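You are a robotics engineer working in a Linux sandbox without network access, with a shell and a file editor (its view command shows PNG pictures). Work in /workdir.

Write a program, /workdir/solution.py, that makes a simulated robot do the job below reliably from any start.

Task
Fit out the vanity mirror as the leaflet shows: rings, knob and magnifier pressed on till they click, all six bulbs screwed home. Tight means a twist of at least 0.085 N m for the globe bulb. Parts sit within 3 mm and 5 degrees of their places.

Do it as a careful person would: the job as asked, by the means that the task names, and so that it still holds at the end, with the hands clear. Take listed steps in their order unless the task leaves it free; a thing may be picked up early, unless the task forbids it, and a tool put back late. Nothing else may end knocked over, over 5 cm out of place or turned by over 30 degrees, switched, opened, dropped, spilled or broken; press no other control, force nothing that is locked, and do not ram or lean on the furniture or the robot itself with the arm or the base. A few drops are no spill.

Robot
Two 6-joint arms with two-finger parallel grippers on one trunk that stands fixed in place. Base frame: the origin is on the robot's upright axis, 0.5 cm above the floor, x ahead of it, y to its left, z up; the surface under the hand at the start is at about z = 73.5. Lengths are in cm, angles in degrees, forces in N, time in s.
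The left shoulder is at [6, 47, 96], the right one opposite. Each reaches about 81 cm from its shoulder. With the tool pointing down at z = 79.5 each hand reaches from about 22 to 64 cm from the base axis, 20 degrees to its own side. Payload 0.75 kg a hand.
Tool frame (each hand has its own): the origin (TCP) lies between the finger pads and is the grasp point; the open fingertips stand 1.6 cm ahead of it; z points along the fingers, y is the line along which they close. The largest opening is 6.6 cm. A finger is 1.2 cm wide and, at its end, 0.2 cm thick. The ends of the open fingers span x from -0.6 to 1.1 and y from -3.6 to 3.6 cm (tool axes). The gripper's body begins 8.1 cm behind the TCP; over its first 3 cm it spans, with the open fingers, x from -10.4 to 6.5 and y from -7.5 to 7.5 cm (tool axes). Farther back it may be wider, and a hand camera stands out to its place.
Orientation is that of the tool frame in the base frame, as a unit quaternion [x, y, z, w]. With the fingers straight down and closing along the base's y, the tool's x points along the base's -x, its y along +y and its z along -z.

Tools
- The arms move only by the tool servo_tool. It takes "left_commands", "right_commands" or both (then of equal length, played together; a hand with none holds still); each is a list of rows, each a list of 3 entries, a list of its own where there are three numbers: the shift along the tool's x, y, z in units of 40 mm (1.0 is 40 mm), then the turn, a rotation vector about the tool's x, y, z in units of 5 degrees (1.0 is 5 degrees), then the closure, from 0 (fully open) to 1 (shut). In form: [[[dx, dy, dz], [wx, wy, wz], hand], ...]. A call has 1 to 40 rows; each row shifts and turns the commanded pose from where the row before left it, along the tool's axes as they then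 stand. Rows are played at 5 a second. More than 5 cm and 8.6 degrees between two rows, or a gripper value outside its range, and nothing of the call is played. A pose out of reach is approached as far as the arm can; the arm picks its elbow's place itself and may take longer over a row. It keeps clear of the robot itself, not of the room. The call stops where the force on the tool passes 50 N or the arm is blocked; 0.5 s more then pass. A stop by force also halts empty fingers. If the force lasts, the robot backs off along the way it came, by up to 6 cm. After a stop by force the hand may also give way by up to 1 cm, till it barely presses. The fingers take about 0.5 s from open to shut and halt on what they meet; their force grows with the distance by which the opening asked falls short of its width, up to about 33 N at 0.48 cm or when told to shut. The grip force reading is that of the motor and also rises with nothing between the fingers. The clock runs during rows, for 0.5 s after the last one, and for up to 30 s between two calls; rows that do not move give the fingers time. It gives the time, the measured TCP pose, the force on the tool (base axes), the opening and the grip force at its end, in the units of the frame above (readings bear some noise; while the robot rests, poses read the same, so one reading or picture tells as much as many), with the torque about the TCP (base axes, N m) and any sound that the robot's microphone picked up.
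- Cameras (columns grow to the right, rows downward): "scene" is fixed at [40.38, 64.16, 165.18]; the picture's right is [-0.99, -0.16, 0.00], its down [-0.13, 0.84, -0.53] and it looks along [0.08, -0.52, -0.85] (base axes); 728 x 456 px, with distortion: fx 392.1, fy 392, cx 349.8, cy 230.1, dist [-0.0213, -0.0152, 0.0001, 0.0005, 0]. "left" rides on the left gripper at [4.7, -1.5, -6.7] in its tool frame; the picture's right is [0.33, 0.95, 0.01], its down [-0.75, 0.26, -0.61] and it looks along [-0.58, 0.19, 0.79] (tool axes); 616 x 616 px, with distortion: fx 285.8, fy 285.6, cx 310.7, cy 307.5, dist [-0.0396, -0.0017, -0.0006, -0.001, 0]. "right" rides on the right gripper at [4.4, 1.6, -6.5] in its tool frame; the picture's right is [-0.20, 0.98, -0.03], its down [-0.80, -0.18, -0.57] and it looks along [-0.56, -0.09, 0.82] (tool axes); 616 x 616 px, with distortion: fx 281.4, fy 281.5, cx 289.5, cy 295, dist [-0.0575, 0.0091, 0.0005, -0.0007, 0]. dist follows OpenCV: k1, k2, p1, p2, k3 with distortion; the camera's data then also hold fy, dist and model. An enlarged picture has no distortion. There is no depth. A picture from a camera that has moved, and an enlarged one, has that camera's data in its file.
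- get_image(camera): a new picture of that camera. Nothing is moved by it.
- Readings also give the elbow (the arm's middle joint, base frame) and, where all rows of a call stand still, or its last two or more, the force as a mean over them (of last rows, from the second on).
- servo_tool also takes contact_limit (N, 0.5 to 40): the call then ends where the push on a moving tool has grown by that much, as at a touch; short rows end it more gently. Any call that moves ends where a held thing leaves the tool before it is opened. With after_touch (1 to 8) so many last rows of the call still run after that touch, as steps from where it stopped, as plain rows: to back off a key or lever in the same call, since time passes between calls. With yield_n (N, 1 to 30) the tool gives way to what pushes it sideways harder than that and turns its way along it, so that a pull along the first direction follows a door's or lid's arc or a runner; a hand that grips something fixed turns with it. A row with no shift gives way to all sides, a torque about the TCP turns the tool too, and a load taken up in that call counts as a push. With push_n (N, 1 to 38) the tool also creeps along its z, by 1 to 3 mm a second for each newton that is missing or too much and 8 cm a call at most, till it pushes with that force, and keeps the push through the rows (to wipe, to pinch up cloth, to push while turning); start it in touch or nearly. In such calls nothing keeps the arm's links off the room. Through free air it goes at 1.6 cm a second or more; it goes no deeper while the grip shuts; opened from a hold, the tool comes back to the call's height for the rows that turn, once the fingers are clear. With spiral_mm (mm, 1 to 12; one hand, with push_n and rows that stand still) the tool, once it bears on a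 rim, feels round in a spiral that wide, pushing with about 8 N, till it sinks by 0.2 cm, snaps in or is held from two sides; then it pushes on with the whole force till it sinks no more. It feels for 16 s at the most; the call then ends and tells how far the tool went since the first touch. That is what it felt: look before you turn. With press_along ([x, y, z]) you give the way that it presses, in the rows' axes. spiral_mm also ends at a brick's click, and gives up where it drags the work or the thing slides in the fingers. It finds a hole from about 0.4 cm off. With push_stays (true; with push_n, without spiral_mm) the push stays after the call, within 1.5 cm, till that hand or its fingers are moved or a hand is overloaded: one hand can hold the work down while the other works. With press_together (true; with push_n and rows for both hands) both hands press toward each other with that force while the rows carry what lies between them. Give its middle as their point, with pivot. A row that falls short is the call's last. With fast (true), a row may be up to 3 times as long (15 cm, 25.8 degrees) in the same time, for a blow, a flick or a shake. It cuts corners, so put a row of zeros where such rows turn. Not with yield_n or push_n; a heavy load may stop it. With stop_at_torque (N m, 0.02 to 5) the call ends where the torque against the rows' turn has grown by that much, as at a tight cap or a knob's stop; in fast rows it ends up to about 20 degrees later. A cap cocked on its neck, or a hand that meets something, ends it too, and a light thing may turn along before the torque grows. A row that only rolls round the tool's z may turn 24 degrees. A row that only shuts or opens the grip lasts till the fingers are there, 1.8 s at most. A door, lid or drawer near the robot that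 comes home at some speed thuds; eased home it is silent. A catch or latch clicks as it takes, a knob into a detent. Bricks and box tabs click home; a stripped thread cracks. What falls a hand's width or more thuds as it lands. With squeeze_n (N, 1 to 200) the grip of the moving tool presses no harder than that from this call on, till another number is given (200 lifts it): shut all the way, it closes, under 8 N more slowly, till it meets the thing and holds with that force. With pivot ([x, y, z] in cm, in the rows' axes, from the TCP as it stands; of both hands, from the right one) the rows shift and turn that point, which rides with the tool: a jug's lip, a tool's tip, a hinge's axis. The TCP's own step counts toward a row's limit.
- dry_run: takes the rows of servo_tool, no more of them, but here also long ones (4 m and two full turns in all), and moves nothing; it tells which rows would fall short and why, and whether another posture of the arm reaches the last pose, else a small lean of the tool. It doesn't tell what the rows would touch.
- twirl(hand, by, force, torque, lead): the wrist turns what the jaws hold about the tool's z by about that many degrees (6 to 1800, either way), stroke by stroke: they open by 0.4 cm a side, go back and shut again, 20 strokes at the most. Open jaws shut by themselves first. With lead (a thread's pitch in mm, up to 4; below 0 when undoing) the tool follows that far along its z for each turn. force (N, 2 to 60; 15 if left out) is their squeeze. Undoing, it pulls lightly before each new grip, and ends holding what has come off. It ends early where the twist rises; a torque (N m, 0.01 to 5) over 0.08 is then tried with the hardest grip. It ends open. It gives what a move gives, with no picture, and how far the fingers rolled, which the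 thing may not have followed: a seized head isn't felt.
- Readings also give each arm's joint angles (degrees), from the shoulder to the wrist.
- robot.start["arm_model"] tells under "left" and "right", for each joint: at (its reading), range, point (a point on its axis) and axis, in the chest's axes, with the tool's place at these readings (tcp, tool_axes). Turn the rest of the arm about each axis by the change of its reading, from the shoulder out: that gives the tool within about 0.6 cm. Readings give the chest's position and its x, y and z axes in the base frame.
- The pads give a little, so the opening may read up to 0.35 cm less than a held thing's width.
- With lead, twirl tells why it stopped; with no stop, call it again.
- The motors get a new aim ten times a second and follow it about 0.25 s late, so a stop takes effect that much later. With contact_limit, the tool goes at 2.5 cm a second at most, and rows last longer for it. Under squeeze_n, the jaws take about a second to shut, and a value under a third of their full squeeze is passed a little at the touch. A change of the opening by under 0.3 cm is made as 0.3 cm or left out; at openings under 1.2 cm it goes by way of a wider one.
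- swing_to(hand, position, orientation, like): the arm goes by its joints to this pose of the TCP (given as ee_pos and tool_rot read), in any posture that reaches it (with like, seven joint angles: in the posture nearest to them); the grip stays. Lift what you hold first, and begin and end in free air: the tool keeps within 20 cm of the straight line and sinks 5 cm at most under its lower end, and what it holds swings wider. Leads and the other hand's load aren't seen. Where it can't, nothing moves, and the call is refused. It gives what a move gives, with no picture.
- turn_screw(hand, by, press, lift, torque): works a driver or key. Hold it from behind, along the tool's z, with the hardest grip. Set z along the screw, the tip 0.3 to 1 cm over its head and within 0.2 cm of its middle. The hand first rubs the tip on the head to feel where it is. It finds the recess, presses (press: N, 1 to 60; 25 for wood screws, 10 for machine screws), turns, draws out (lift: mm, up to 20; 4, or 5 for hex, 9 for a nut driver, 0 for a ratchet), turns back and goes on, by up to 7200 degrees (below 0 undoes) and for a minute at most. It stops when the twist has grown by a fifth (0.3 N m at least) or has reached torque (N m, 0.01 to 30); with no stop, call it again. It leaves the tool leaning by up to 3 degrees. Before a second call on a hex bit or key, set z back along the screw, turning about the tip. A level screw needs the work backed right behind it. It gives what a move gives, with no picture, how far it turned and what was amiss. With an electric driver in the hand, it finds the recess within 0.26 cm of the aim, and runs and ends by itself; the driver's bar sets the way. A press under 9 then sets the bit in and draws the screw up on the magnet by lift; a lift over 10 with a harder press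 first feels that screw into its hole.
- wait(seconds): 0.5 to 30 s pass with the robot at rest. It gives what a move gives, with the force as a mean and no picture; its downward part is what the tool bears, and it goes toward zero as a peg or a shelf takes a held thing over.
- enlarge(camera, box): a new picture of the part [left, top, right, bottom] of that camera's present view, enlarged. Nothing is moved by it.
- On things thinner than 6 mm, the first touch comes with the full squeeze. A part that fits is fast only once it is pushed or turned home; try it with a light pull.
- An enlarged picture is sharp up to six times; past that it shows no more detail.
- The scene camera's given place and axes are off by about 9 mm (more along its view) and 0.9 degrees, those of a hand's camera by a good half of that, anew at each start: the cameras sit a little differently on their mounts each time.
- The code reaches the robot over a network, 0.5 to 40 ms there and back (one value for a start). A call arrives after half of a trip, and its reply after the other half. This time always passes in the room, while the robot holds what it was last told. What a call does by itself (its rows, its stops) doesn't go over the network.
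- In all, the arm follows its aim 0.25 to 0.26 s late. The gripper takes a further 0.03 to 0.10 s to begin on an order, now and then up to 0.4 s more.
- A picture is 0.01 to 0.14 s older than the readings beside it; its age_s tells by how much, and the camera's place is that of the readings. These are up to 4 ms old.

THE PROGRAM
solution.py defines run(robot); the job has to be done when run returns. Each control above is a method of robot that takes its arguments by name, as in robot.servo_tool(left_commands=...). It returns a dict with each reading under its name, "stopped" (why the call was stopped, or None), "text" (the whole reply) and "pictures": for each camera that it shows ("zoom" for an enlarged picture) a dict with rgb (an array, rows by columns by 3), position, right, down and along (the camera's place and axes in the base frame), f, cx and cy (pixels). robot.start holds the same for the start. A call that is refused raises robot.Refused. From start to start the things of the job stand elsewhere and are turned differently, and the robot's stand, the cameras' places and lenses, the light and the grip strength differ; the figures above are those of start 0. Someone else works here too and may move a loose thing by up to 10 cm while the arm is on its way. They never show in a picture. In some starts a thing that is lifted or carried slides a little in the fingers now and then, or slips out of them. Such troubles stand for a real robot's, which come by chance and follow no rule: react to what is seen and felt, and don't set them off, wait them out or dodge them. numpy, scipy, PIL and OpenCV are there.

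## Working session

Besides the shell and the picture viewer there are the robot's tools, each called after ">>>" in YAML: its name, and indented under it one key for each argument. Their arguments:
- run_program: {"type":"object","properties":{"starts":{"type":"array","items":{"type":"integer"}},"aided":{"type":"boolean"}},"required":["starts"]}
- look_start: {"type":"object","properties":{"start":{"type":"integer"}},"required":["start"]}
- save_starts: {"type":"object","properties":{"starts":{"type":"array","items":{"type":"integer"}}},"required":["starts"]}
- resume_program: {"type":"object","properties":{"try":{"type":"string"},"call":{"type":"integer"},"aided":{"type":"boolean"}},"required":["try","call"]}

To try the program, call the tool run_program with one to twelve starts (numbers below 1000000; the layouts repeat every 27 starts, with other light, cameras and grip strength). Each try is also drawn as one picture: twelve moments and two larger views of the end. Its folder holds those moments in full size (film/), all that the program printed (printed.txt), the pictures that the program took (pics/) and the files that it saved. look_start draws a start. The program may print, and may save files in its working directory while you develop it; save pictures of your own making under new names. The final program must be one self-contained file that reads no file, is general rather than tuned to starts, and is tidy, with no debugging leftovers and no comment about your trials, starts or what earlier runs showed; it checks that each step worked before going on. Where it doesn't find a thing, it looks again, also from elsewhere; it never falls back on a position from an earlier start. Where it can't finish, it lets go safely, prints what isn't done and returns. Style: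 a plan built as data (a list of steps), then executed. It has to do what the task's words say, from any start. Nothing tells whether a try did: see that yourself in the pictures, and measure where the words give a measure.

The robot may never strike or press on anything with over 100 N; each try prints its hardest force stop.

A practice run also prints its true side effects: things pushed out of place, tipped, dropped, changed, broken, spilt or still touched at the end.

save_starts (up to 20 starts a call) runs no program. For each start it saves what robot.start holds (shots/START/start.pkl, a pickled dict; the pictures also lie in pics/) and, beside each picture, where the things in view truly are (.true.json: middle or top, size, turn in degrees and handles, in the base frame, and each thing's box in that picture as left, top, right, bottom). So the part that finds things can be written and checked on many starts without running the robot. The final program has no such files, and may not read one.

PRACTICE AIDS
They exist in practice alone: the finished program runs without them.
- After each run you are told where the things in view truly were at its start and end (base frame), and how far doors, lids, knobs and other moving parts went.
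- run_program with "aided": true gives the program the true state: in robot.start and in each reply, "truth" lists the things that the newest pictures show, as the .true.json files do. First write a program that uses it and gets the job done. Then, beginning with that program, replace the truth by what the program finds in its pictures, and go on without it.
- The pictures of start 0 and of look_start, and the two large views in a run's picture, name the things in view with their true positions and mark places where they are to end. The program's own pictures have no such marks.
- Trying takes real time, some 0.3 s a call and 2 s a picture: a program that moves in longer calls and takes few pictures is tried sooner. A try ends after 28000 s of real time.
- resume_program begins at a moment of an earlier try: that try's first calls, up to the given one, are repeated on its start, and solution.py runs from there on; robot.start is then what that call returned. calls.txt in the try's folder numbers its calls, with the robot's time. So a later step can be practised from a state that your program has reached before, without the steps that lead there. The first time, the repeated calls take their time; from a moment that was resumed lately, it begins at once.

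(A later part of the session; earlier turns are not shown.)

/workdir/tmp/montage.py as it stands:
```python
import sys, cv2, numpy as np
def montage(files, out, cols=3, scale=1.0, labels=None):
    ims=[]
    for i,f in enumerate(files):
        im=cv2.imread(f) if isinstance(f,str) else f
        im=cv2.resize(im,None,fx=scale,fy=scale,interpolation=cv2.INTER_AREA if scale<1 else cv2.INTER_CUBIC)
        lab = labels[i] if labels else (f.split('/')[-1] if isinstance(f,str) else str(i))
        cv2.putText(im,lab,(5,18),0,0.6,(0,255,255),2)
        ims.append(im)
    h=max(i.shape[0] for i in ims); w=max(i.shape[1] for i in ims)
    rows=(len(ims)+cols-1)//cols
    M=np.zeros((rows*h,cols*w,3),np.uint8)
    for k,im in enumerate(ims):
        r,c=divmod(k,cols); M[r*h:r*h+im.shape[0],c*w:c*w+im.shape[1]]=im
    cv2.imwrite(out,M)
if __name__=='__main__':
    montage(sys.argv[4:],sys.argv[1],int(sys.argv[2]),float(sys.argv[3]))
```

>>> run_program:
  starts: [0]

```text
start 0: the program ran to its end; ended at 0 s after 9 calls; force stops 0; side effects: none; picture: runs/004_start0/film.png
truly, at the start (base frame, cm): vanity mirror middle [52.8, 6.6, 75.6], turned -102.0 degrees; trim ring middle [57.7, -17.8, 74.1], turned -90.0 degrees; trim ring middle [45.6, -36.5, 74.1], turned -11.0 degrees; trim ring middle [43.1, -25.7, 74.1], turned 157.0 degrees; trim ring middle [53.0, -21.4, 74.1], turned -124.0 degrees; trim ring middle [39.3, -32.5, 74.1], turned -60.0 degrees; trim ring middle [55.7, -27.3, 74.1], turned -63.0 degrees; globe bulb middle [72.1, 27.9, 75.0], turned 75.0 degrees; globe bulb middle [53.3, 42.5, 75.0], turned 165.0 degrees; globe bulb middle [64.2, 41.4, 75.7], turned -163.0 degrees; globe bulb middle [70.6, 37.9, 75.1],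 turned 17.0 degrees; globe bulb middle [46.0, 49.2, 75.1], turned 26.0 degrees; globe bulb middle [42.7, 36.5, 75.0], turned 148.0 degrees; dimmer knob middle [55.4, -37.0, 74.3], turned 28.0 degrees; magnifying mirror middle [63.7, -22.7, 74.2], turned 172.0 degrees; bulb rack middle [55.9, 32.2, 74.5], turned 86.0 degrees
truly, at the end (base frame, cm): vanity mirror middle [52.8, 6.6, 75.6], turned -102.0 degrees; trim ring middle [57.7, -17.8, 74.1], turned -90.0 degrees; trim ring middle [45.6, -36.5, 74.1], turned -11.0 degrees; trim ring middle [43.1, -25.7, 74.1], turned 157.0 degrees; trim ring middle [53.0, -21.4, 74.1], turned -124.0 degrees; trim ring middle [39.3, -32.5, 74.1], turned -60.0 degrees; trim ring middle [55.7, -27.3, 74.1], turned -63.0 degrees; globe bulb middle [72.1, 27.9, 75.0], turned 75.0 degrees; globe bulb middle [53.3, 42.5, 75.0], turned 165.0 degrees; globe bulb middle [64.2, 41.4, 75.7], turned -163.0 degrees; globe bulb middle [70.6, 37.9, 75.1], turned 17.0 degrees; globe bulb middle [46.0, 49.2, 75.1], turned 26.0 degrees; globe bulb middle [42.7, 36.5, 75.0], turned 148.0 degrees; dimmer knob middle [55.4, -37.0, 74.3], turned 28.0 degrees; magnifying mirror middle [63.7, -22.7, 74.2], turned 172.0 degrees; bulb rack middle [55.9, 32.2, 74.5], turned 86.0 degrees
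'f': 598.0, 'cx': 201.5, 'cy': -99.1, 'age_s': 0.016, 'rgb': (616, 616, 3)}
5.38 times; it has an f, cx and cy of its own {'position': array([ 29.78,  -7.36, 107.27]), 'right': array([0.2019, 0.9793, 0.0141]), 'down': array([ 0.8092, -0.1749,  0.561 ]), 'along': array([ 0.5518, -0.1019, -0.8277]), 'f': 1513.2, 'cx': 387.7, 'cy': -404.8, 'age_s': 0.046, 'rgb': (616, 616, 3)}
5.32 times; it has an f, cx and cy of its own {'position': array([ 29.78,  -7.36, 107.27]), 'right': array([0.2019, 0.9793, 0.0141]), 'down': array([ 0.8092, -0.1749,  0.561 ]), 'along': array([ 0.5518, -0.1019, -0.8277]), 'f': 1497.2, 'cx': 2.6, 'cy': -400.6, 'age_s': 0.043, 'rgb': (616, 616, 3)}
5.08 times; it has an f, cx and cy of its own {'position': array([ 29.78,  -7.36, 107.27]), 'right': array([0.2019, 0.9793, 0.0141]), 'down': array([ 0.8092, -0.1749,  0.561 ]), 'along': array([ 0.5518, -0.1019, -0.8277]), 'f': 1429.7, 'cx': 384.5, 'cy': -827.2, 'age_s': 0.039, 'rgb': (616, 616, 3)}
5.01 times; it has an f, cx and cy of its own {'position': array([ 29.78,  -7.36, 107.27]), 'right': array([0.2019, 0.9793, 0.0141]), 'down': array([ 0.8092, -0.1749,  0.561 ]), 'along': array([ 0.5518, -0.1019, -0.8277]), 'f': 1411.1, 'cx': 12.4, 'cy': -816.4, 'age_s': 0.036, 'rgb': (616, 616, 3)}
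5.22 times; it has an f, cx and cy of its own {'position': array([ 29.78,  -7.36, 107.27]), 'right': array([0.2019, 0.9793, 0.0141]), 'down': array([ 0.8092, -0.1749,  0.561 ]), 'along': array([ 0.5518, -0.1019, -0.8277]), 'f': 1469.7, 'cx': -344.8, 'cy': -394.2, 'age_s': 0.033, 'rgb': (616, 616, 3)}
5.18 times; it has an f, cx and cy of its own {'position': array([ 29.78,  -7.36, 107.27]), 'right': array([0.2019, 0.9793, 0.0141]), 'down': array([ 0.8092, -0.1749,  0.561 ]), 'along': array([ 0.5518, -0.1019, -0.8277]), 'f': 1456.9, 'cx': 1240.2, 'cy': 578.8, 'age_s': 0.039, 'rgb': (616, 616, 3)}
5.48 times; it has an f, cx and cy of its own {'position': array([ 29.78,  -7.36, 107.27]), 'right': array([0.2019, 0.9793, 0.0141]), 'down': array([ 0.8092, -0.1749,  0.561 ]), 'along': array([ 0.5518, -0.1019, -0.8277]), 'f': 1541.0, 'cx': 777.4, 'cy': 140.5, 'age_s': 0.036, 'rgb': (616, 616, 3)}
3.28 times; it has an f, cx and cy of its own {'position': array([ 29.78,  -7.36, 107.27]), 'right': array([0.2019, 0.9793, 0.0141]), 'down': array([ 0.8092, -0.1749,  0.561 ]), 'along': array([ 0.5518, -0.1019, -0.8277]), 'f': 923.7, 'cx': -34.4, 'cy': 512.8, 'age_s': 0.032, 'rgb': (616, 616, 3)}
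['Refused', 'start']
```

```bash
cd /workdir; ls runs/004_start0 runs/004_start0/pics | head -40; python3 - <<'E'
import sys,glob; sys.path.insert(0,'tmp')
from montage import *
fs=sorted(glob.glob('runs/004_start0/pics/*zoom*.png'))
ims=[cv2.imread(f) for f in fs]
ims=[cv2.rotate(i,cv2.ROTATE_180) for i in ims]
montage(ims,'tmp/m0.png',3,1.0)
E
```

```text
runs/004_start0:
calls.txt
film
film.png
pics
printed.txt
solution.py

runs/004_start0/pics:
000_left.json
000_left.png
000_right.json
000_right.png
000_scene.json
000_scene.png
001_zoom.json
001_zoom.png
002_zoom.json
002_zoom.png
003_zoom.json
003_zoom.png
004_zoom.json
004_zoom.png
005_zoom.json
005_zoom.png
006_zoom.json
006_zoom.png
007_zoom.json
007_zoom.png
008_zoom.json
008_zoom.png
009_zoom.json
009_zoom.png
```

View /workdir/tmp/m0.png

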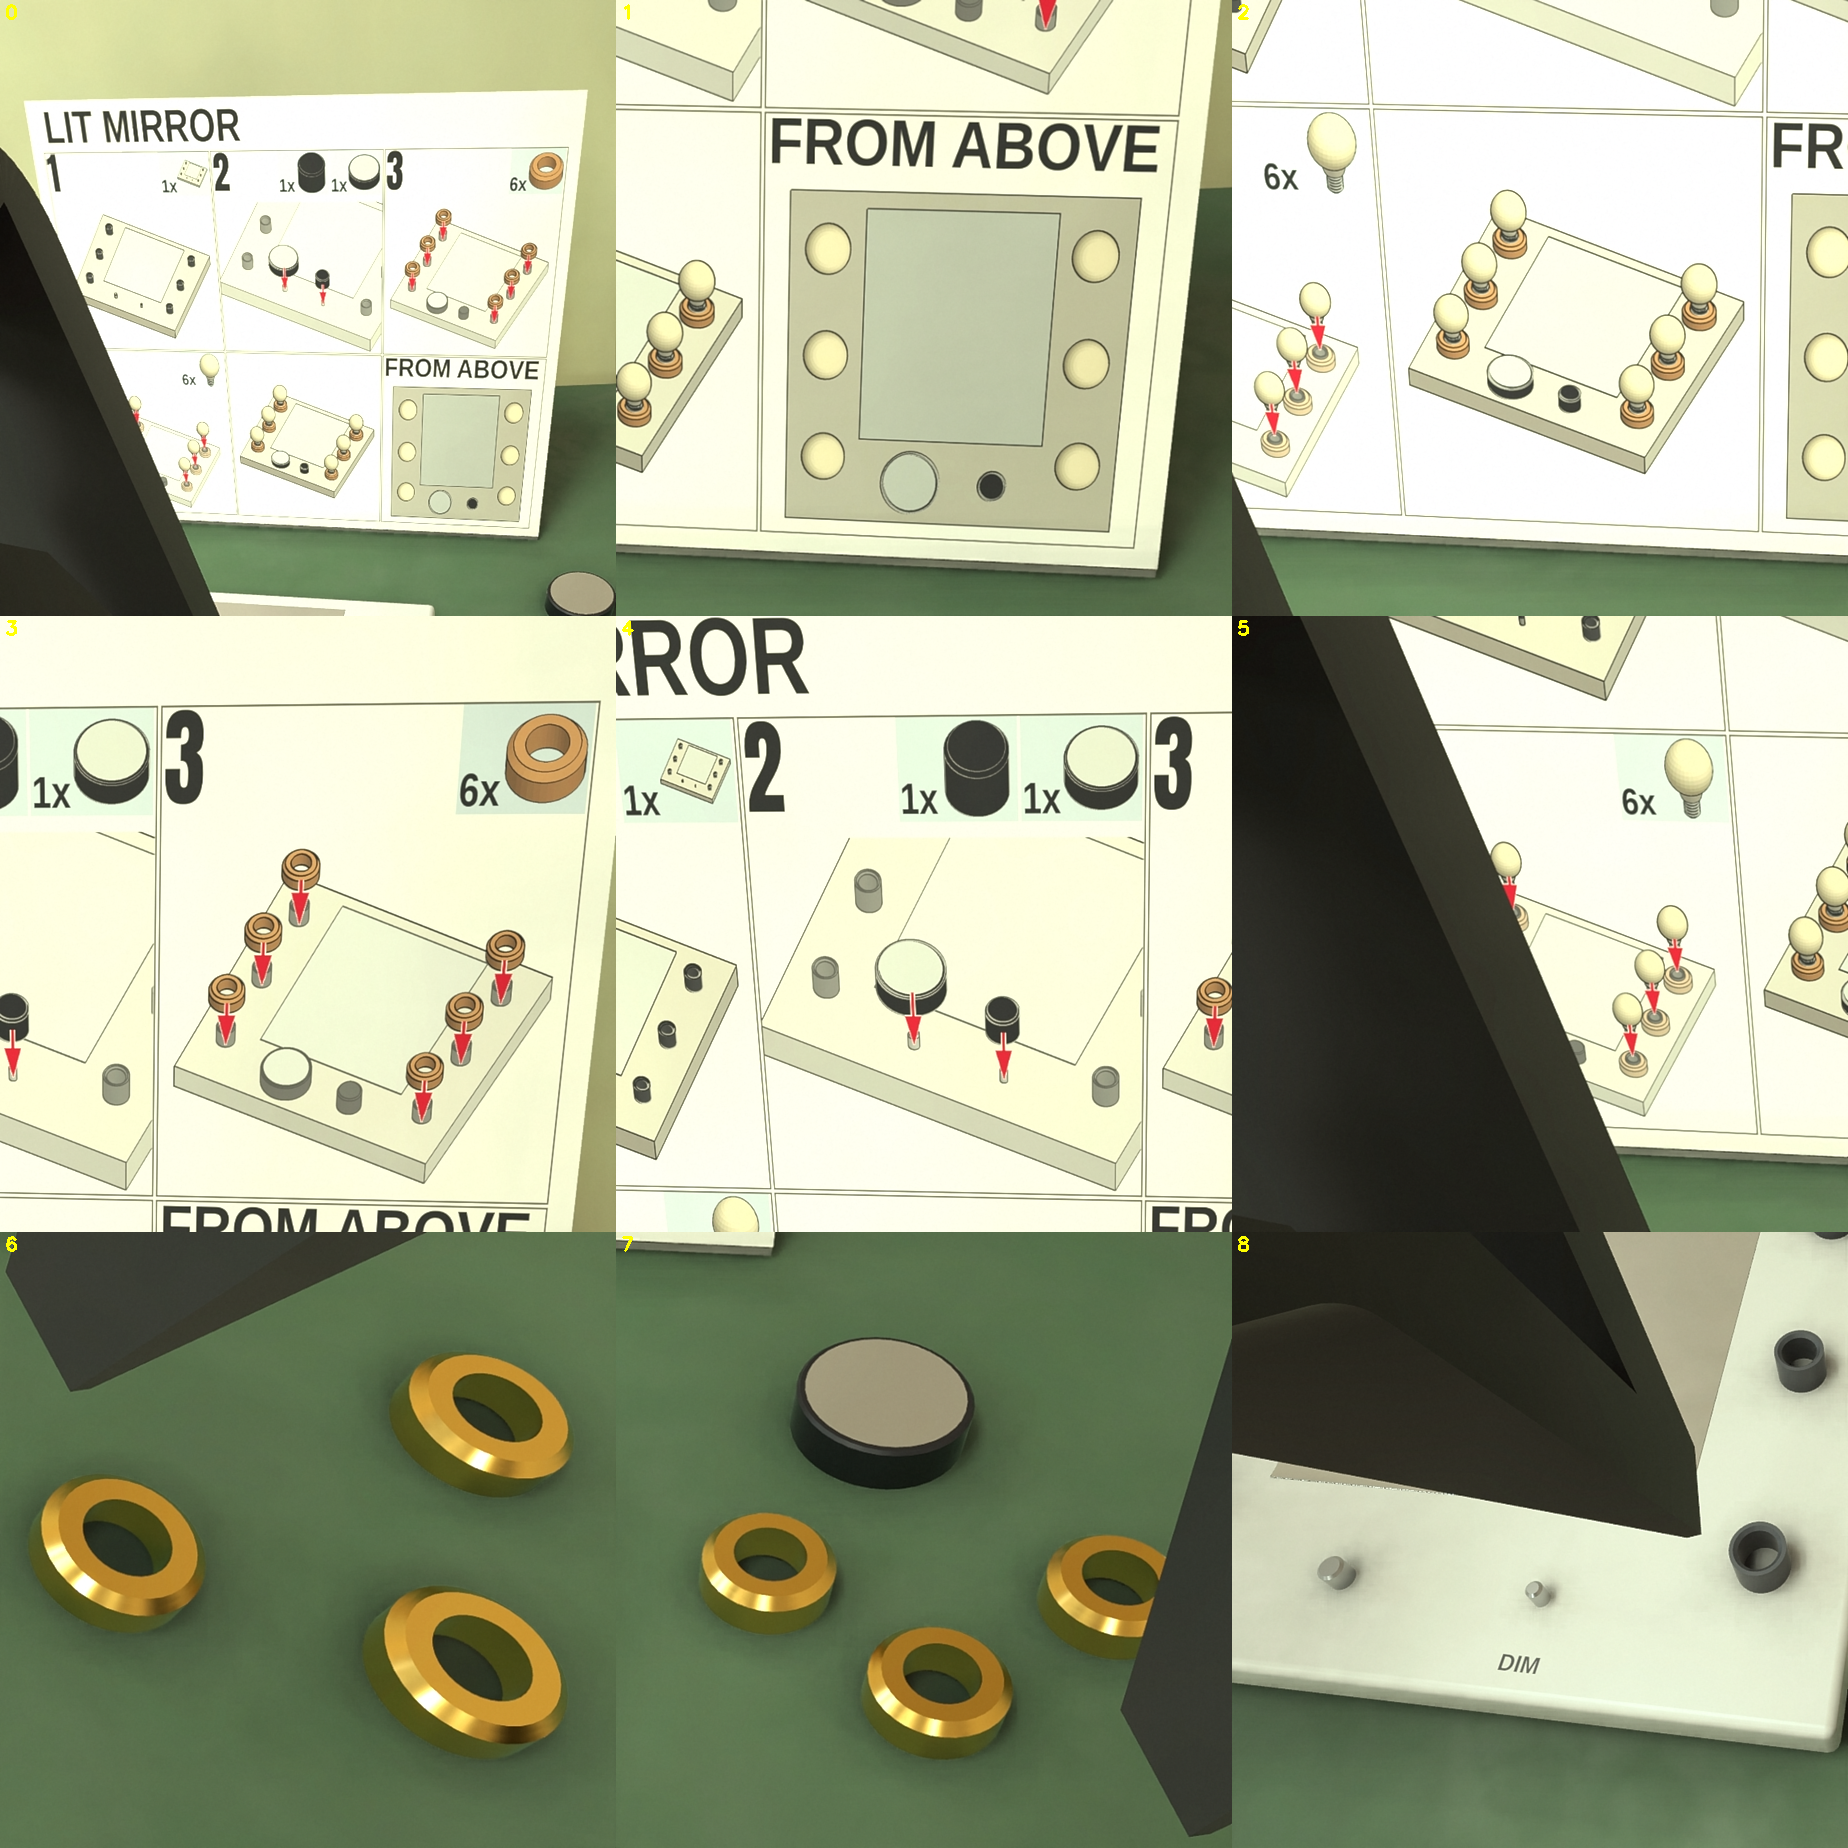

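```bash
cd /workdir
cat > solution.py <<'E'
import cv2, numpy as np, time
from scipy.spatial.transform import Rotation as Rot
def run(robot):
    def show(tag,r):
        print(tag,r['t'],r['right_ee_pos'],np.round(Rot.from_quat(r['right_tool_rot']).as_euler('xyz',degrees=True),1),r['right_wrist_force'],r['right_joint angles'],r['stopped'])
    r=robot.servo_tool(right_commands=[[[0,0,0],[0,0,0],0]]*2)
    print(r['text']); print(r.keys(), type(r['pictures']), list(r['pictures'].keys()))
    show('still',r)
    for i in range(3):
        r=robot.servo_tool(right_commands=[[[0,0,0],[0,0,0],0]]*2); show('still',r)
    r=robot.servo_tool(right_commands=[[[-0.3,-0.4,0.4],[0,0,0],0]]*10); show('move',r)
    r=robot.wait(seconds=1); show('wait',r); print(r['text'])
    for i in range(2):
        r=robot.servo_tool(right_commands=[[[0,0,0],[0,0,0],0]]*2); show('still',r)
    for d in ([0,0,-1],[0,0,1],[1,0,0],[-1,0,0],[0,1,0],[0,-1,0]):
        for i in range(7):
            r=robot.servo_tool(right_commands=[[list(0.05*np.array(d)),[0,0,0],0]]); show(str(d),r)
    r=robot.dry_run(right_commands=[[[-10,0,0],[0,0,0],0]]); print(r)
    r=robot.get_image(camera='right'); print(r['text'], r.keys())
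E
```

```text
(no output)
```

>>> run_program:
  starts: [0]
  aided: true

```text
start 0: the program ran to its end; ended at 40 s after 52 calls; force stops 0; side effects: none; picture: runs/005_start0/film.png
truly, at the start (base frame, cm): vanity mirror middle [52.8, 6.6, 75.6], turned -102.0 degrees; trim ring middle [57.7, -17.8, 74.1], turned -90.0 degrees; trim ring middle [45.6, -36.5, 74.1], turned -11.0 degrees; trim ring middle [43.1, -25.7, 74.1], turned 157.0 degrees; trim ring middle [53.0, -21.4, 74.1], turned -124.0 degrees; trim ring middle [39.3, -32.5, 74.1], turned -60.0 degrees; trim ring middle [55.7, -27.3, 74.1], turned -63.0 degrees; globe bulb middle [72.1, 27.9, 75.0], turned 75.0 degrees; globe bulb middle [53.3, 42.5, 75.0], turned 165.0 degrees; globe bulb middle [64.2, 41.4, 75.7], turned -163.0 degrees; globe bulb middle [70.6, 37.9, 75.1], turned 17.0 degrees; globe bulb middle [46.0, 49.2, 75.1], turned 26.0 degrees; globe bulb middle [42.7, 36.5, 75.0], turned 148.0 degrees; dimmer knob middle [55.4, -37.0, 74.3], turned 28.0 degrees; magnifying mirror middle [63.7, -22.7, 74.2], turned 172.0 degrees; bulb rack middle [55.9, 32.2, 74.5], turned 86.0 degrees
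truly, at the end (base frame, cm): vanity mirror middle [52.8, 6.6, 75.6], turned -102.0 degrees; trim ring middle [57.7, -17.8, 74.1], turned -90.0 degrees; trim ring middle [45.6, -36.5, 74.1], turned -11.0 degrees; trim ring middle [43.1, -25.7, 74.1], turned 157.0 degrees; trim ring middle [53.0, -21.4, 74.1], turned -124.0 degrees; trim ring middle [39.3, -32.5, 74.1], turned -60.0 degrees; trim ring middle [55.7, -27.3, 74.1], turned -63.0 degrees; globe bulb middle [72.1, 27.9, 75.0], turned 75.0 degrees; globe bulb middle [53.3, 42.5, 75.0], turned 165.0 degrees; globe bulb middle [64.2, 41.4, 75.7], turned -163.0 degrees; globe bulb middle [70.6, 37.9, 75.1], turned 17.0 degrees; globe bulb middle [46.0, 49.2, 75.1], turned 26.0 degrees; globe bulb middle [42.7, 36.5, 75.0], turned 148.0 degrees; dimmer knob middle [55.4, -37.0, 74.3], turned 28.0 degrees; magnifying mirror middle [63.7, -22.7, 74.2], turned 172.0 degrees; bulb rack middle [55.9, 32.2, 74.5], turned 86.0 degrees
shoulder); short by 24.5 cm and 0.0 degrees; no clear posture reaches the last pose from here)', 'right hand would fall short': 'row 1 (row 1: joint 2 at its end (1 is at the shoulder); short by 24.5 cm and 0.0 degrees; no clear posture reaches the last pose from here)', 'truth': [{'name': 'vanity mirror', 'centre': [52.8, 6.6, 75.6], 'size': [30.0, 27.0, 4.2], 'yaw': -102.0, 'tilt': 0, 'foot_top_z': [73.5, 77.7]}, {'name': 'trim ring', 'centre': [57.7, -17.8, 74.1], 'size': [3.8, 3.6, 1.3], 'yaw': -90.0, 'tilt': 0, 'foot_top_z': [73.5, 74.8]}, {'name': 'trim ring', 'centre': [45.6, -36.5, 74.1], 'size': [3.8, 3.6, 1.3], 'yaw': -11.0, 'tilt': 0, 'foot_top_z': [73.5, 74.8]}, {'name': 'trim ring', 'centre': [43.1, -25.7, 74.1], 'size': [3.8, 3.6, 1.3], 'yaw': 157.0, 'tilt': 0, 'foot_top_z':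 [73.5, 74.8]}, {'name': 'trim ring', 'centre': [53.0, -21.4, 74.1], 'size': [3.8, 3.6, 1.3], 'yaw': -124.0, 'tilt': 0, 'foot_top_z': [73.5, 74.8]}, {'name': 'trim ring', 'centre': [39.3, -32.5, 74.1], 'size': [3.8, 3.6, 1.3], 'yaw': -60.0, 'tilt': 0, 'foot_top_z': [73.5, 74.8]}, {'name': 'trim ring', 'centre': [55.7, -27.3, 74.1], 'size': [3.8, 3.6, 1.3], 'yaw': -63.0, 'tilt': 0, 'foot_top_z': [73.5, 74.8]}, {'name': 'globe bulb', 'centre': [72.1, 27.9, 75.0], 'size': [4.0, 3.8, 6.5], 'yaw': 75.0, 'tilt': 72, 'foot_top_z': [72.2, 77.8]}, {'name': 'globe bulb', 'centre': [53.3, 42.5, 75.0], 'size': [4.0, 3.8, 6.5], 'yaw': 165.0, 'tilt': 72, 'foot_top_z': [72.2, 77.8]}, {'name': 'globe bulb', 'centre': [64.2, 41.4, 75.7], 'size': [4.0, 3.8, 6.5], 'yaw': -163.0, 'tilt': 108, 'foot_top_z': [72.9, 78.5]}, {'name': 'globe bulb', 'centre': [70.6, 37.9, 75.1], 'size': [4.0, 3.8, 6.5], 'yaw': 17.0, 'tilt': 80, 'foot_top_z': [72.6, 77.5]}, {'name': 'globe bulb', 'centre': [46.0, 49.2, 75.1], 'size': [4.0, 3.8, 6.5], 'yaw': 26.0, 'tilt': 80, 'foot_top_z': [72.6, 77.5]}, {'name': 'globe bulb', 'centre': [42.7, 36.5, 75.0], 'size': [4.0, 3.8, 6.5], 'yaw': 148.0, 'tilt': 72, 'foot_top_z': [71.4, 78.5]}, {'name': 'dimmer knob', 'centre': [55.4, -37.0, 74.3], 'size': [2.6, 2.6, 1.8], 'yaw': 28.0, 'tilt': 0, 'foot_top_z': [73.5, 75.2]}, {'name': 'magnifying mirror', 'centre': [63.7, -22.7, 74.2], 'size': [5.4, 5.4, 1.5], 'yaw': 172.0, 'tilt': 0, 'foot_top_z': [73.5, 75.0]}, {'name': 'bulb rack', 'centre': [55.9, 32.2, 74.5], 'size': [12.4, 19.4, 2.1], 'yaw': 86.0, 'tilt': 180, 'foot_top_z': [73.5, 75.6]}], 'pictures': {}}
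taken dict_keys(['stopped', 'text', 'taken', 'truth', 'pictures'])
```

```bash
cd /workdir; cut -c1-260 runs/005_start0/printed.txt | head -100; ls runs/005_start0/pics | wc -l; head -5 runs/005_start0/calls.txt | cut -c1-200
```

```text
t: 1.0
left_ee_pos: [37.94, 25.36, 103.14]
left_tool_rot: [0.001, 1.0, 0.005, -0.004]
left_wrist_force: [0.9, -1.5, 0.3]
left_mean force: [0.43, 0.01, 0.16]
left_torque: [-0.05, 0.02, -0.02]
left_grip_width: 6.6
left_grip_force: 0.0
left_joint angles: [34.2, 5.7, 0.0, 88.4, -0.2, 86.6, 34.1]
left_elbow: [13.42, 42.01, 125.31]
right_ee_pos: [34.22, -9.09, 100.68]
right_tool_rot: [0.0, 1.0, -0.005, -0.004]
right_wrist_force: [2.8, 2.1, 2.0]
right_mean force: [2.14, 2.53, 1.93]
right_torque: [-0.08, 0.08, 0.02]
right_grip_width: 6.6
right_grip_force: 0.0
right_joint angles: [53.3, 23.8, 0.0, 66.9, 0.0, 90.1, 53.3]
right_elbow: [16.5, -32.9, 121.01]
right joints allow a turn about the tool's z of: [120.0, -220.0]
chest position: [-0.0, -0.02, 96.01]
chest axes: [[1.0, 0.0, 0.0], [0.0, 1.0, 0.0], [0.0, 0.0, 1.0]]
dict_keys(['stopped', 'text', 't', 'left_ee_pos', 'left_tool_rot', 'left_wrist_force', 'left_mean force', 'left_torque', 'left_grip_width', 'left_grip_force', 'left_joint angles', 'left_elbow', 'right_ee_pos', 'right_tool_rot', 'right_wrist_force', 'right_mean
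still 1.0 [34.22, -9.09, 100.68] [-179.4   -0.5  180. ] [2.8, 2.1, 2.0] [53.3, 23.8, 0.0, 66.9, 0.0, 90.1, 53.3] None
still 1.9 [34.22, -9.09, 100.68] [-179.4   -0.5  180. ] [3.2, 2.8, 1.8] [53.3, 23.8, 0.0, 66.9, 0.0, 90.1, 53.3] None
still 2.8 [34.22, -9.09, 100.68] [-179.4   -0.5  180. ] [2.7, 3.8, 2.2] [53.3, 23.8, 0.0, 66.9, 0.0, 90.1, 53.3] None
still 3.8 [34.22, -9.09, 100.68] [-179.4   -0.5  180. ] [2.8, 3.6, 2.2] [53.3, 23.8, 0.0, 66.9, 0.0, 90.1, 53.3] None
move 6.3 [46.2, -24.91, 85.63] [ 1.798e+02  1.000e-01 -1.799e+02] [1.0, 1.6, 2.6] [28.7, 28.0, 0.0, 90.1, 0.2, 61.8, 28.5] None
wait 7.8 [46.24, -24.94, 85.6] [ 179.7    0.2 -179.9] [1.7, 2.0, 2.5] [28.7, 28.0, 0.0, 90.1, 0.2, 61.7, 28.4] None
t: 7.8
left_ee_pos: [37.94, 25.36, 103.14]
left_tool_rot: [0.001, 1.0, 0.005, -0.004]
left_wrist_force: [-1.3, 0.7, -0.1]
left_mean force: [-0.85, 1.12, -0.64]
left_torque: [-0.07, -0.01, -0.03]
left_grip_width: 6.6
left_grip_force: 0.0
left_joint angles: [34.2, 5.7, 0.0, 88.4, -0.2, 86.6, 34.1]
left_elbow: [13.42, 42.01, 125.31]
right_ee_pos: [46.24, -24.94, 85.6]
right_tool_rot: [-0.001, 1.0, 0.003, 0.002]
right_wrist_force: [1.7, 2.0, 2.5]
right_mean force: [1.17, 1.01, 2.45]
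right_torque: [-0.14, 0.13, 0.0]
right_grip_width: 6.6
right_grip_force: 0.0
right_joint angles: [28.7, 28.0, 0.0, 90.1, 0.2, 61.7, 28.4]
right_elbow: [23.02, -37.68, 119.7]
chest position: [-0.0, -0.02, 96.01]
chest axes: [[1.0, 0.0, 0.0], [0.0, 1.0, 0.0], [0.0, 0.0, 1.0]]
still 8.7 [46.24, -24.94, 85.6] [ 179.7    0.2 -179.9] [2.2, 0.9, 2.6] [28.7, 28.0, 0.0, 90.1, 0.2, 61.7, 28.4] None
still 9.7 [46.24, -24.94, 85.6] [ 179.7    0.2 -179.9] [1.4, 1.8, 2.3] [28.7, 28.0, 0.0, 90.1, 0.2, 61.7, 28.4] None
[0, 0, -1] 10.4 [46.24, -24.94, 85.6] [ 179.7    0.2 -179.9] [0.0, -0.1, 2.5] [28.7, 28.0, 0.0, 90.1, 0.2, 61.7, 28.4] None
[0, 0, -1] 11.1 [46.23, -24.95, 85.59] [ 1.798e+02  1.000e-01 -1.799e+02] [-1.7, 0.3, 0.7] [28.7, 28.0, 0.0, 90.1, 0.2, 61.7, 28.4] None
[0, 0, -1] 11.9 [46.1, -25.02, 85.59] [ 180.    -0.2 -179.9] [-2.3, -0.4, 0.6] [28.7, 28.0, 0.0, 90.1, 0.2, 62.1, 28.4] None
[0, 0, -1] 12.6 [46.04, -25.04, 85.6] [-179.9   -0.5 -179.9] [-1.9, -1.7, -0.6] [28.7, 28.0, 0.0, 90.1, 0.2, 62.4, 28.4] None
[0, 0, -1] 13.3 [45.89, -25.12, 85.6] [-179.7   -0.8 -179.9] [-3.7, -1.2, -1.3] [28.7, 28.0, 0.0, 90.1, 0.2, 62.8, 28.4] None
[0, 0, -1] 14.1 [45.85, -25.14, 85.6] [-179.7   -0.9 -179.9] [-4.0, -2.3, -0.7] [28.7, 28.0, 0.0, 90.1, 0.2, 63.0, 28.4] None
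[0, 0, -1] 14.8 [45.77, -25.17, 85.6] [-179.5   -1.1 -179.9] [-2.5, -0.6, -2.6] [28.7, 28.0, 0.0, 90.1, 0.2, 63.2, 28.4] None
[0, 0, 1] 15.5 [45.78, -25.19, 85.6] [-179.5   -1.1 -179.9] [-1.7, -1.2, -1.3] [28.6, 28.0, 0.0, 90.1, 0.2, 63.2, 28.4] None
[0, 0, 1] 16.2 [45.78, -25.19, 85.6] [-179.5   -1.1 -179.9] [-2.0, -0.8, -0.3] [28.6, 28.0, 0.0, 90.1, 0.2, 63.2, 28.4] None
[0, 0, 1] 17.0 [45.88, -25.17, 85.6] [-179.7   -0.9 -179.9] [-0.8, -0.6, -0.4] [28.6, 28.0, 0.0, 90.1, 0.2, 62.9, 28.4] None
[0, 0, 1] 17.7 [45.96, -25.12, 85.61] [-179.8   -0.6 -179.9] [-0.6, 0.5, 2.5] [28.6, 28.0, 0.0, 90.1, 0.2, 62.6, 28.4] None
[0, 0, 1] 18.4 [46.06, -25.09, 85.61] [-179.9   -0.3 -179.9] [0.2, 0.7, 1.8] [28.6, 28.0, 0.0, 90.1, 0.2, 62.4, 28.4] None
[0, 0, 1] 19.2 [46.15, -25.01, 85.63] [ 1.799e+02 -1.000e-01 -1.799e+02] [-0.1, 0.2, 2.1] [28.6, 28.0, 0.0, 90.1, 0.2, 62.0, 28.4] None
[0, 0, 1] 19.9 [46.25, -24.98, 85.59] [ 1.798e+02  1.000e-01 -1.799e+02] [1.6, 0.6, 2.3] [28.6, 28.0, 0.0, 90.1, 0.2, 61.7, 28.4] None
[1, 0, 0] 20.6 [46.08, -25.05, 85.36] [ 179.9    0.  -179.9] [2.6, 0.8, 2.1] [28.6, 28.0, 0.0, 90.5, 0.2, 61.4, 28.4] None
[1, 0, 0] 21.4 [45.91, -25.14, 85.15] [ 180.    -0.3 -179.9] [2.1, 1.8, 1.5] [28.6, 28.0, 0.0, 91.0, 0.2, 61.2, 28.4] None
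[1, 0, 0] 22.1 [45.66, -25.24, 84.89] [-179.9   -0.6  180. ] [3.8, 1.7, 1.0] [28.7, 28.0, 0.0, 91.6, 0.2, 61.0, 28.5] None
[1, 0, 0] 22.8 [45.39, -25.22, 84.7] [-179.7   -0.8 -179.9] [4.6, 2.7, 0.6] [28.9, 28.0, 0.0, 92.0, 0.2, 60.9, 28.7] None
[1, 0, 0] 23.6 [45.22, -25.25, 84.54] [-179.5   -1.  -179.9] [5.2, 2.8, 0.4] [29.0, 28.0, 0.0, 92.4, 0.2, 60.7, 28.8] None
[1, 0, 0] 24.3 [44.95, -25.29, 84.3] [-179.5   -1.3 -179.9] [5.4, 3.7, 0.0] [29.1, 28.0, 0.0, 92.9, 0.2, 60.5, 28.9] None
[1, 0, 0] 25.0 [44.71, -25.24, 84.14] [-179.4   -1.4 -179.9] [5.4, 3.4, -1.2] [29.3, 28.0, 0.0, 93.3, 0.2, 60.3, 29.1] None
[-1, 0, 0] 25.8 [44.71, -25.23, 84.14] [-179.4   -1.4 -179.9] [3.1, 1.6, -1.0] [29.3, 28.0, 0.0, 93.3, 0.2, 60.3, 29.1] None
[-1, 0, 0] 26.5 [44.71, -25.23, 84.14] [-179.4   -1.4 -179.9] [-1.4, -0.5, -1.0] [29.3, 28.0, 0.0, 93.3, 0.2, 60.3, 29.1] None
[-1, 0, 0] 27.2 [44.92, -25.14, 84.3] [-179.5   -1.3 -179.9] [-3.4, -2.0, -1.5] [29.2, 28.0, 0.0, 92.9, 0.2, 60.4, 29.0] None
[-1, 0, 0] 27.9 [45.19, -25.13, 84.54] [-179.5   -1.  -179.9] [-4.4, -2.9, -0.6] [29.1, 28.0, 0.0, 92.3, 0.2, 60.7, 28.8] None
[-1, 0, 0] 28.7 [45.39, -25.11, 84.73] [-179.8   -0.7 -179.9] [-4.9, -3.3, -1.5] [29.0, 28.0, 0.0, 91.9, 0.2, 60.8, 28.7] None
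[-1, 0, 0] 29.4 [45.7, -25.05, 85.03] [ 180.    -0.3 -179.9] [-5.4, -2.7, -0.8] [28.9, 28.0, 0.0, 91.3, 0.2, 61.1, 28.6] None
[-1, 0, 0] 30.1 [45.9, -25.09, 85.13] [ 180.    -0.2 -179.9] [-7.2, -3.4, -0.1] [28.7, 28.1, 0.0, 91.0, 0.2, 61.2, 28.5] None
[0, 1, 0] 30.9 [46.06, -25.02, 85.14] [ 179.9   -0.2 -179.9] [-7.0, -3.7, 0.4] [28.7, 28.3, 0.0, 90.6, 0.2, 61.3, 28.5] None
[0, 1, 0] 31.6 [46.08, -24.94, 85.16] [ 179.9   -0.2 -180. ] [-6.0, -4.0, 0.6] [28.8, 28.4, 0.0, 90.3, 0.2, 61.4, 28.6] None
[0, 1, 0] 32.3 [46.12, -24.74, 85.13] [ 179.9   -0.2 -179.9] [-5.6, -3.3, -0.3] [28.9, 28.6, 0.0, 90.0, 0.2, 61.6, 28.8] None
[0, 1, 0] 33.1 [46.06, -24.51, 85.13] [ 180.    -0.2 -179.9] [-6.2, -5.0, -0.7] [29.2, 28.8, 0.0, 89.8, 0.2, 61.7, 29.0] None
[0, 1, 0] 33.8 [46.09, -24.32, 85.21] [180.   -0.2 180. ] [-6.3, -4.6, 0.0] [29.4, 28.9, 0.0, 89.4, 0.2, 61.9, 29.2] None
[0, 1, 0] 34.5 [46.04, -24.1, 85.12] [180.   -0.3 180. ] [-5.6, -4.2, 0.0] [29.7, 29.1, 0.0, 89.2, 0.2, 62.0, 29.6] None
[0, 1, 0] 35.3 [46.06, -23.93, 85.16] [180.   -0.2 180. ] [-4.6, -3.3, 0.6] [29.8, 29.2, 0.0, 88.9, 0.2, 62.1, 29.7] None
[0, -1, 0] 36.0 [46.04, -23.9, 85.16] [180.   -0.2 180. ] [-2.9, -1.9, 1.2] [29.9, 29.2, 0.0, 88.9, 0.2, 62.1, 29.8] None
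[0, -1, 0] 36.7 [46.08, -23.97, 85.16] [ 180.    -0.2 -179.9] [0.3, 0.0, 1.5] [29.8, 29.2, 0.0, 88.9, 0.2, 62.1, 29.6] None
[0, -1, 0] 37.5 [46.12, -24.13, 85.15] [ 180.    -0.3 -179.9] [2.3, 1.9, 0.3] [29.6, 29.2, 0.0, 89.0, 0.2, 62.1, 29.4] None
[0, -1, 0] 38.2 [46.16, -24.3, 85.1] [ 180.    -0.3 -179.9] [3.0, 2.4, 0.8] [29.4, 29.2, 0.0, 89.1, 0.2, 62.1, 29.2] None
[0, -1, 0] 38.9 [46.13, -24.51, 84.94] [-179.9   -0.5 -179.9] [3.8, 1.9, 1.1] [29.2, 29.2, 0.0, 89.4, 0.2, 62.0, 28.9] None
[0, -1, 0] 39.6 [46.09, -24.74, 84.81] [-179.8   -0.6 -179.9] [4.4, 2.0, 1.5] [29.0, 29.2, 0.0, 89.7, 0.2, 61.8, 28.7] None
[0, -1, 0] 40.4 [46.05, -24.97, 84.64] [-179.7   -0.8 -179.9] [3.8, 2.7, 0.0] [28.7, 29.2, 0.0, 90.1, 0.2, 61.6, 28.5] None
{'stopped': None, 'text': 'right hand would fall short: row 1 (row 1: joint 2 at its end (1 is at the shoulder); short by 24.5 cm and 0.0 degrees; no clear posture reaches the last pose from here)', 'right hand would fall short': 'row 1 (row 1: joint 2 at its 
taken dict_keys(['stopped', 'text', 'taken', 'truth', 'pictures'])
8
1 1.0 s servo_tool
2 1.9 s servo_tool
3 2.8 s servo_tool
4 3.8 s servo_tool
5 6.3 s servo_tool
```

```bash
cd /workdir; grep -m1 dict_keys runs/005_start0/printed.txt | cut -c250-; cat > tmp/kin0.py <<'E'
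import pickle, numpy as np
from scipy.spatial.transform import Rotation as Rot
np.set_printoptions(precision=2,suppress=True,linewidth=200)
def Ry(a): return Rot.from_euler('y',a,degrees=True).as_matrix()
def Rz(a): return Rot.from_euler('z',a,degrees=True).as_matrix()
def Rx(a): return Rot.from_euler('x',a,degrees=True).as_matrix()
for i in range(0,27,2):
    d=pickle.load(open(f'shots/{i}/start.pkl','rb'))
    out=[]
    for h in('left','right'):
        m=d['arm_model'][h]; P=np.array(m['point']); 
        sh=P[1]+d['chest position']
        out+=[*sh,np.linalg.norm(P[3]-P[1]),np.linalg.norm(P[5]-P[3]),np.linalg.norm(np.array(m['tcp'])-P[5]),*(np.array(m['tcp'])+d['chest position']-d[h+'_ee_pos'])]
    print(i,np.array(out))
for i in range(0,27,2):
    d=pickle.load(open(f'shots/{i}/start.pkl','rb'))
    out=[]
    for h in('left','right'):
        p=d['pictures'][h]; R=Rot.from_quat(d[h+'_tool_rot']).as_matrix()
        out+=[*(R.T@(p['position']-d[h+'_ee_pos'])),*(R.T@p['along']),*(R.T@p['right']),p['f']]
    print(i,np.array(out),d['pictures']['left']['rgb'].shape,d['pictures']['scene']['rgb'].shape, d['left_grip_width'])
E
python3 tmp/kin0.py
```

```text
'right_mean force', 'right_torque', 'right_grip_width', 'right_grip_force', 'right_joint angles', 'right_elbow', "right joints allow a turn about the tool's z of", 'chest position', 'chest axes', 'truth', 'pictures']) <class 'dict'> []
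0 [  6.    46.98  96.01  30.59  30.    19.97   0.    -0.03   0.01   6.   -47.02  96.01  30.58  30.    19.97   0.01  -0.01   0.02]
2 [  5.99  46.99  95.99  30.59  30.    19.98  -0.02  -0.01  -0.03   5.99 -47.01  95.99  30.58  30.    19.97  -0.01  -0.01  -0.02]
4 [  5.99  47.    96.02  30.59  30.    19.98  -0.01   0.02   0.03   5.99 -47.    96.02  30.58  30.    19.98   0.01   0.02   0.02]
6 [  5.98  47.    96.    30.58  30.01  19.98  -0.03  -0.01   0.01   5.98 -47.    96.    30.59  29.99  19.98  -0.02   0.    -0.01]
8 [  6.    47.02  96.02  30.58  30.    19.98   0.     0.01   0.01   6.   -46.98  96.02  30.59  30.    19.97   0.     0.02   0.02]
10 [  6.    47.    96.    30.59  30.    19.97  -0.01  -0.01  -0.01   6.   -47.    96.    30.58  30.    19.97   0.     0.01   0.  ]
12 [  6.    46.99  96.    30.59  29.99  19.97   0.    -0.02   0.01   6.   -47.01  96.    30.59  30.    19.97   0.01  -0.02   0.01]
14 [  5.99  47.    96.01  30.59  30.    19.98   0.    -0.01   0.01   5.99 -47.    96.01  30.59  30.    19.97  -0.02   0.     0.01]
16 [  6.    46.99  95.99  30.58  30.01  19.98   0.01   0.01  -0.     6.   -47.01  95.99  30.58  30.    19.97   0.    -0.02  -0.02]
18 [  6.    47.02  95.99  30.58  30.    19.98   0.     0.02  -0.01   6.   -46.98  95.99  30.58  30.    19.97  -0.01  -0.01  -0.  ]
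20 [  6.03  46.98  96.    30.59  30.    19.98   0.05   0.     0.     6.03 -47.02  96.    30.58  30.01  19.97   0.03  -0.01   0.  ]
22 [  6.    47.    96.    30.58  30.    19.97  -0.01   0.     0.02   6.   -47.    96.    30.59  30.    19.97   0.    -0.01   0.  ]
24 [  6.01  46.99  96.01  30.59  30.    19.98   0.     0.     0.02   6.01 -47.01  96.01  30.59  30.01  19.97   0.01  -0.01   0.02]
26 [  6.02  46.99  95.99  30.59  30.    19.97   0.02  -0.01  -0.01   6.02 -47.01  95.99  30.58  30.    19.97   0.01   0.01  -0.01]
0 [  4.83  -1.49  -6.6   -0.58   0.19   0.79   0.33   0.95   0.01 285.8    4.49   1.65  -6.57  -0.56  -0.09   0.82  -0.2    0.98  -0.03 281.4 ] (616, 616, 3) (456, 728, 3) 6.6
2 [  4.63  -1.6   -6.37  -0.54   0.18   0.82   0.22   0.97  -0.07 306.7    4.56   1.79  -6.52  -0.64  -0.12   0.76  -0.15   0.99   0.03 333.9 ] (616, 616, 3) (456, 728, 3) 6.59
4 [  4.84  -0.81  -6.73  -0.64   0.11   0.76   0.29   0.95   0.1  290.8    5.15   0.93  -6.34  -0.59  -0.22   0.78  -0.36   0.93  -0.01 257.4 ] (616, 616, 3) (456, 728, 3) 6.59
6 [  5.23  -1.41  -6.38  -0.61   0.15   0.78   0.2    0.98  -0.03 286.5    5.01   1.26  -6.63  -0.56  -0.12   0.82  -0.23   0.97  -0.01 292.5 ] (616, 616, 3) (456, 728, 3) 6.6
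8 [  5.53  -1.4   -6.66  -0.54   0.08   0.84   0.24   0.97   0.06 292.4    5.41   0.93  -6.86  -0.58  -0.14   0.8   -0.31   0.95  -0.06 302.  ] (616, 616, 3) (456, 728, 3) 6.59
10 [  5.51  -1.29  -6.79  -0.54   0.17   0.82   0.19   0.98  -0.08 331.8    5.81   1.59  -6.88  -0.5   -0.18   0.85  -0.23   0.97   0.07 288.4 ] (616, 616, 3) (456, 728, 3) 6.59
12 [  4.77  -1.48  -6.84  -0.59   0.1    0.8    0.2    0.98   0.02 306.4    4.58   1.43  -6.65  -0.6   -0.23   0.77  -0.37   0.93  -0.01 323.8 ] (616, 616, 3) (456, 728, 3) 6.6
14 [  4.61  -1.61  -6.26  -0.59   0.19   0.78   0.26   0.96  -0.04 250.4    4.81   1.27  -6.43  -0.59  -0.12   0.8   -0.26   0.96  -0.05 297.4 ] (616, 616, 3) (456, 728, 3) 6.59
16 [  5.43  -0.94  -6.59  -0.58   0.17   0.8    0.29   0.96   0.   343.4    5.5    1.66  -6.81  -0.51  -0.15   0.85  -0.18   0.98   0.07 289.5 ] (616, 616, 3) (456, 728, 3) 6.6
18 [  5.25  -1.93  -6.78  -0.55   0.1    0.83   0.31   0.94   0.1  250.1    5.13   1.35  -6.68  -0.64  -0.12   0.76  -0.23   0.97  -0.05 297.6 ] (616, 616, 3) (456, 728, 3) 6.6
20 [  4.46  -1.33  -6.41  -0.64   0.19   0.75   0.2    0.98  -0.08 308.4    5.02   1.79  -6.42  -0.64  -0.11   0.76  -0.23   0.97  -0.05 303.5 ] (616, 616, 3) (456, 728, 3) 6.59
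22 [  5.26  -1.29  -6.72  -0.56   0.09   0.82   0.22   0.97   0.04 259.2    5.13   0.95  -6.71  -0.54  -0.13   0.83  -0.23   0.97   0.   282.5 ] (616, 616, 3) (456, 728, 3) 6.6
24 [  5.33  -1.11  -6.75  -0.51   0.12   0.85   0.28   0.96   0.03 333.6    5.61   1.91  -6.88  -0.59  -0.21   0.78  -0.32   0.95   0.02 307.  ] (616, 616, 3) (456, 728, 3) 6.61
26 [  5.53  -0.79  -6.49  -0.55   0.16   0.82   0.3    0.95   0.01 323.5    4.54   1.45  -6.44  -0.6   -0.14   0.79  -0.3    0.95  -0.06 298.4 ] (616, 616, 3) (456, 728, 3) 6.6
```

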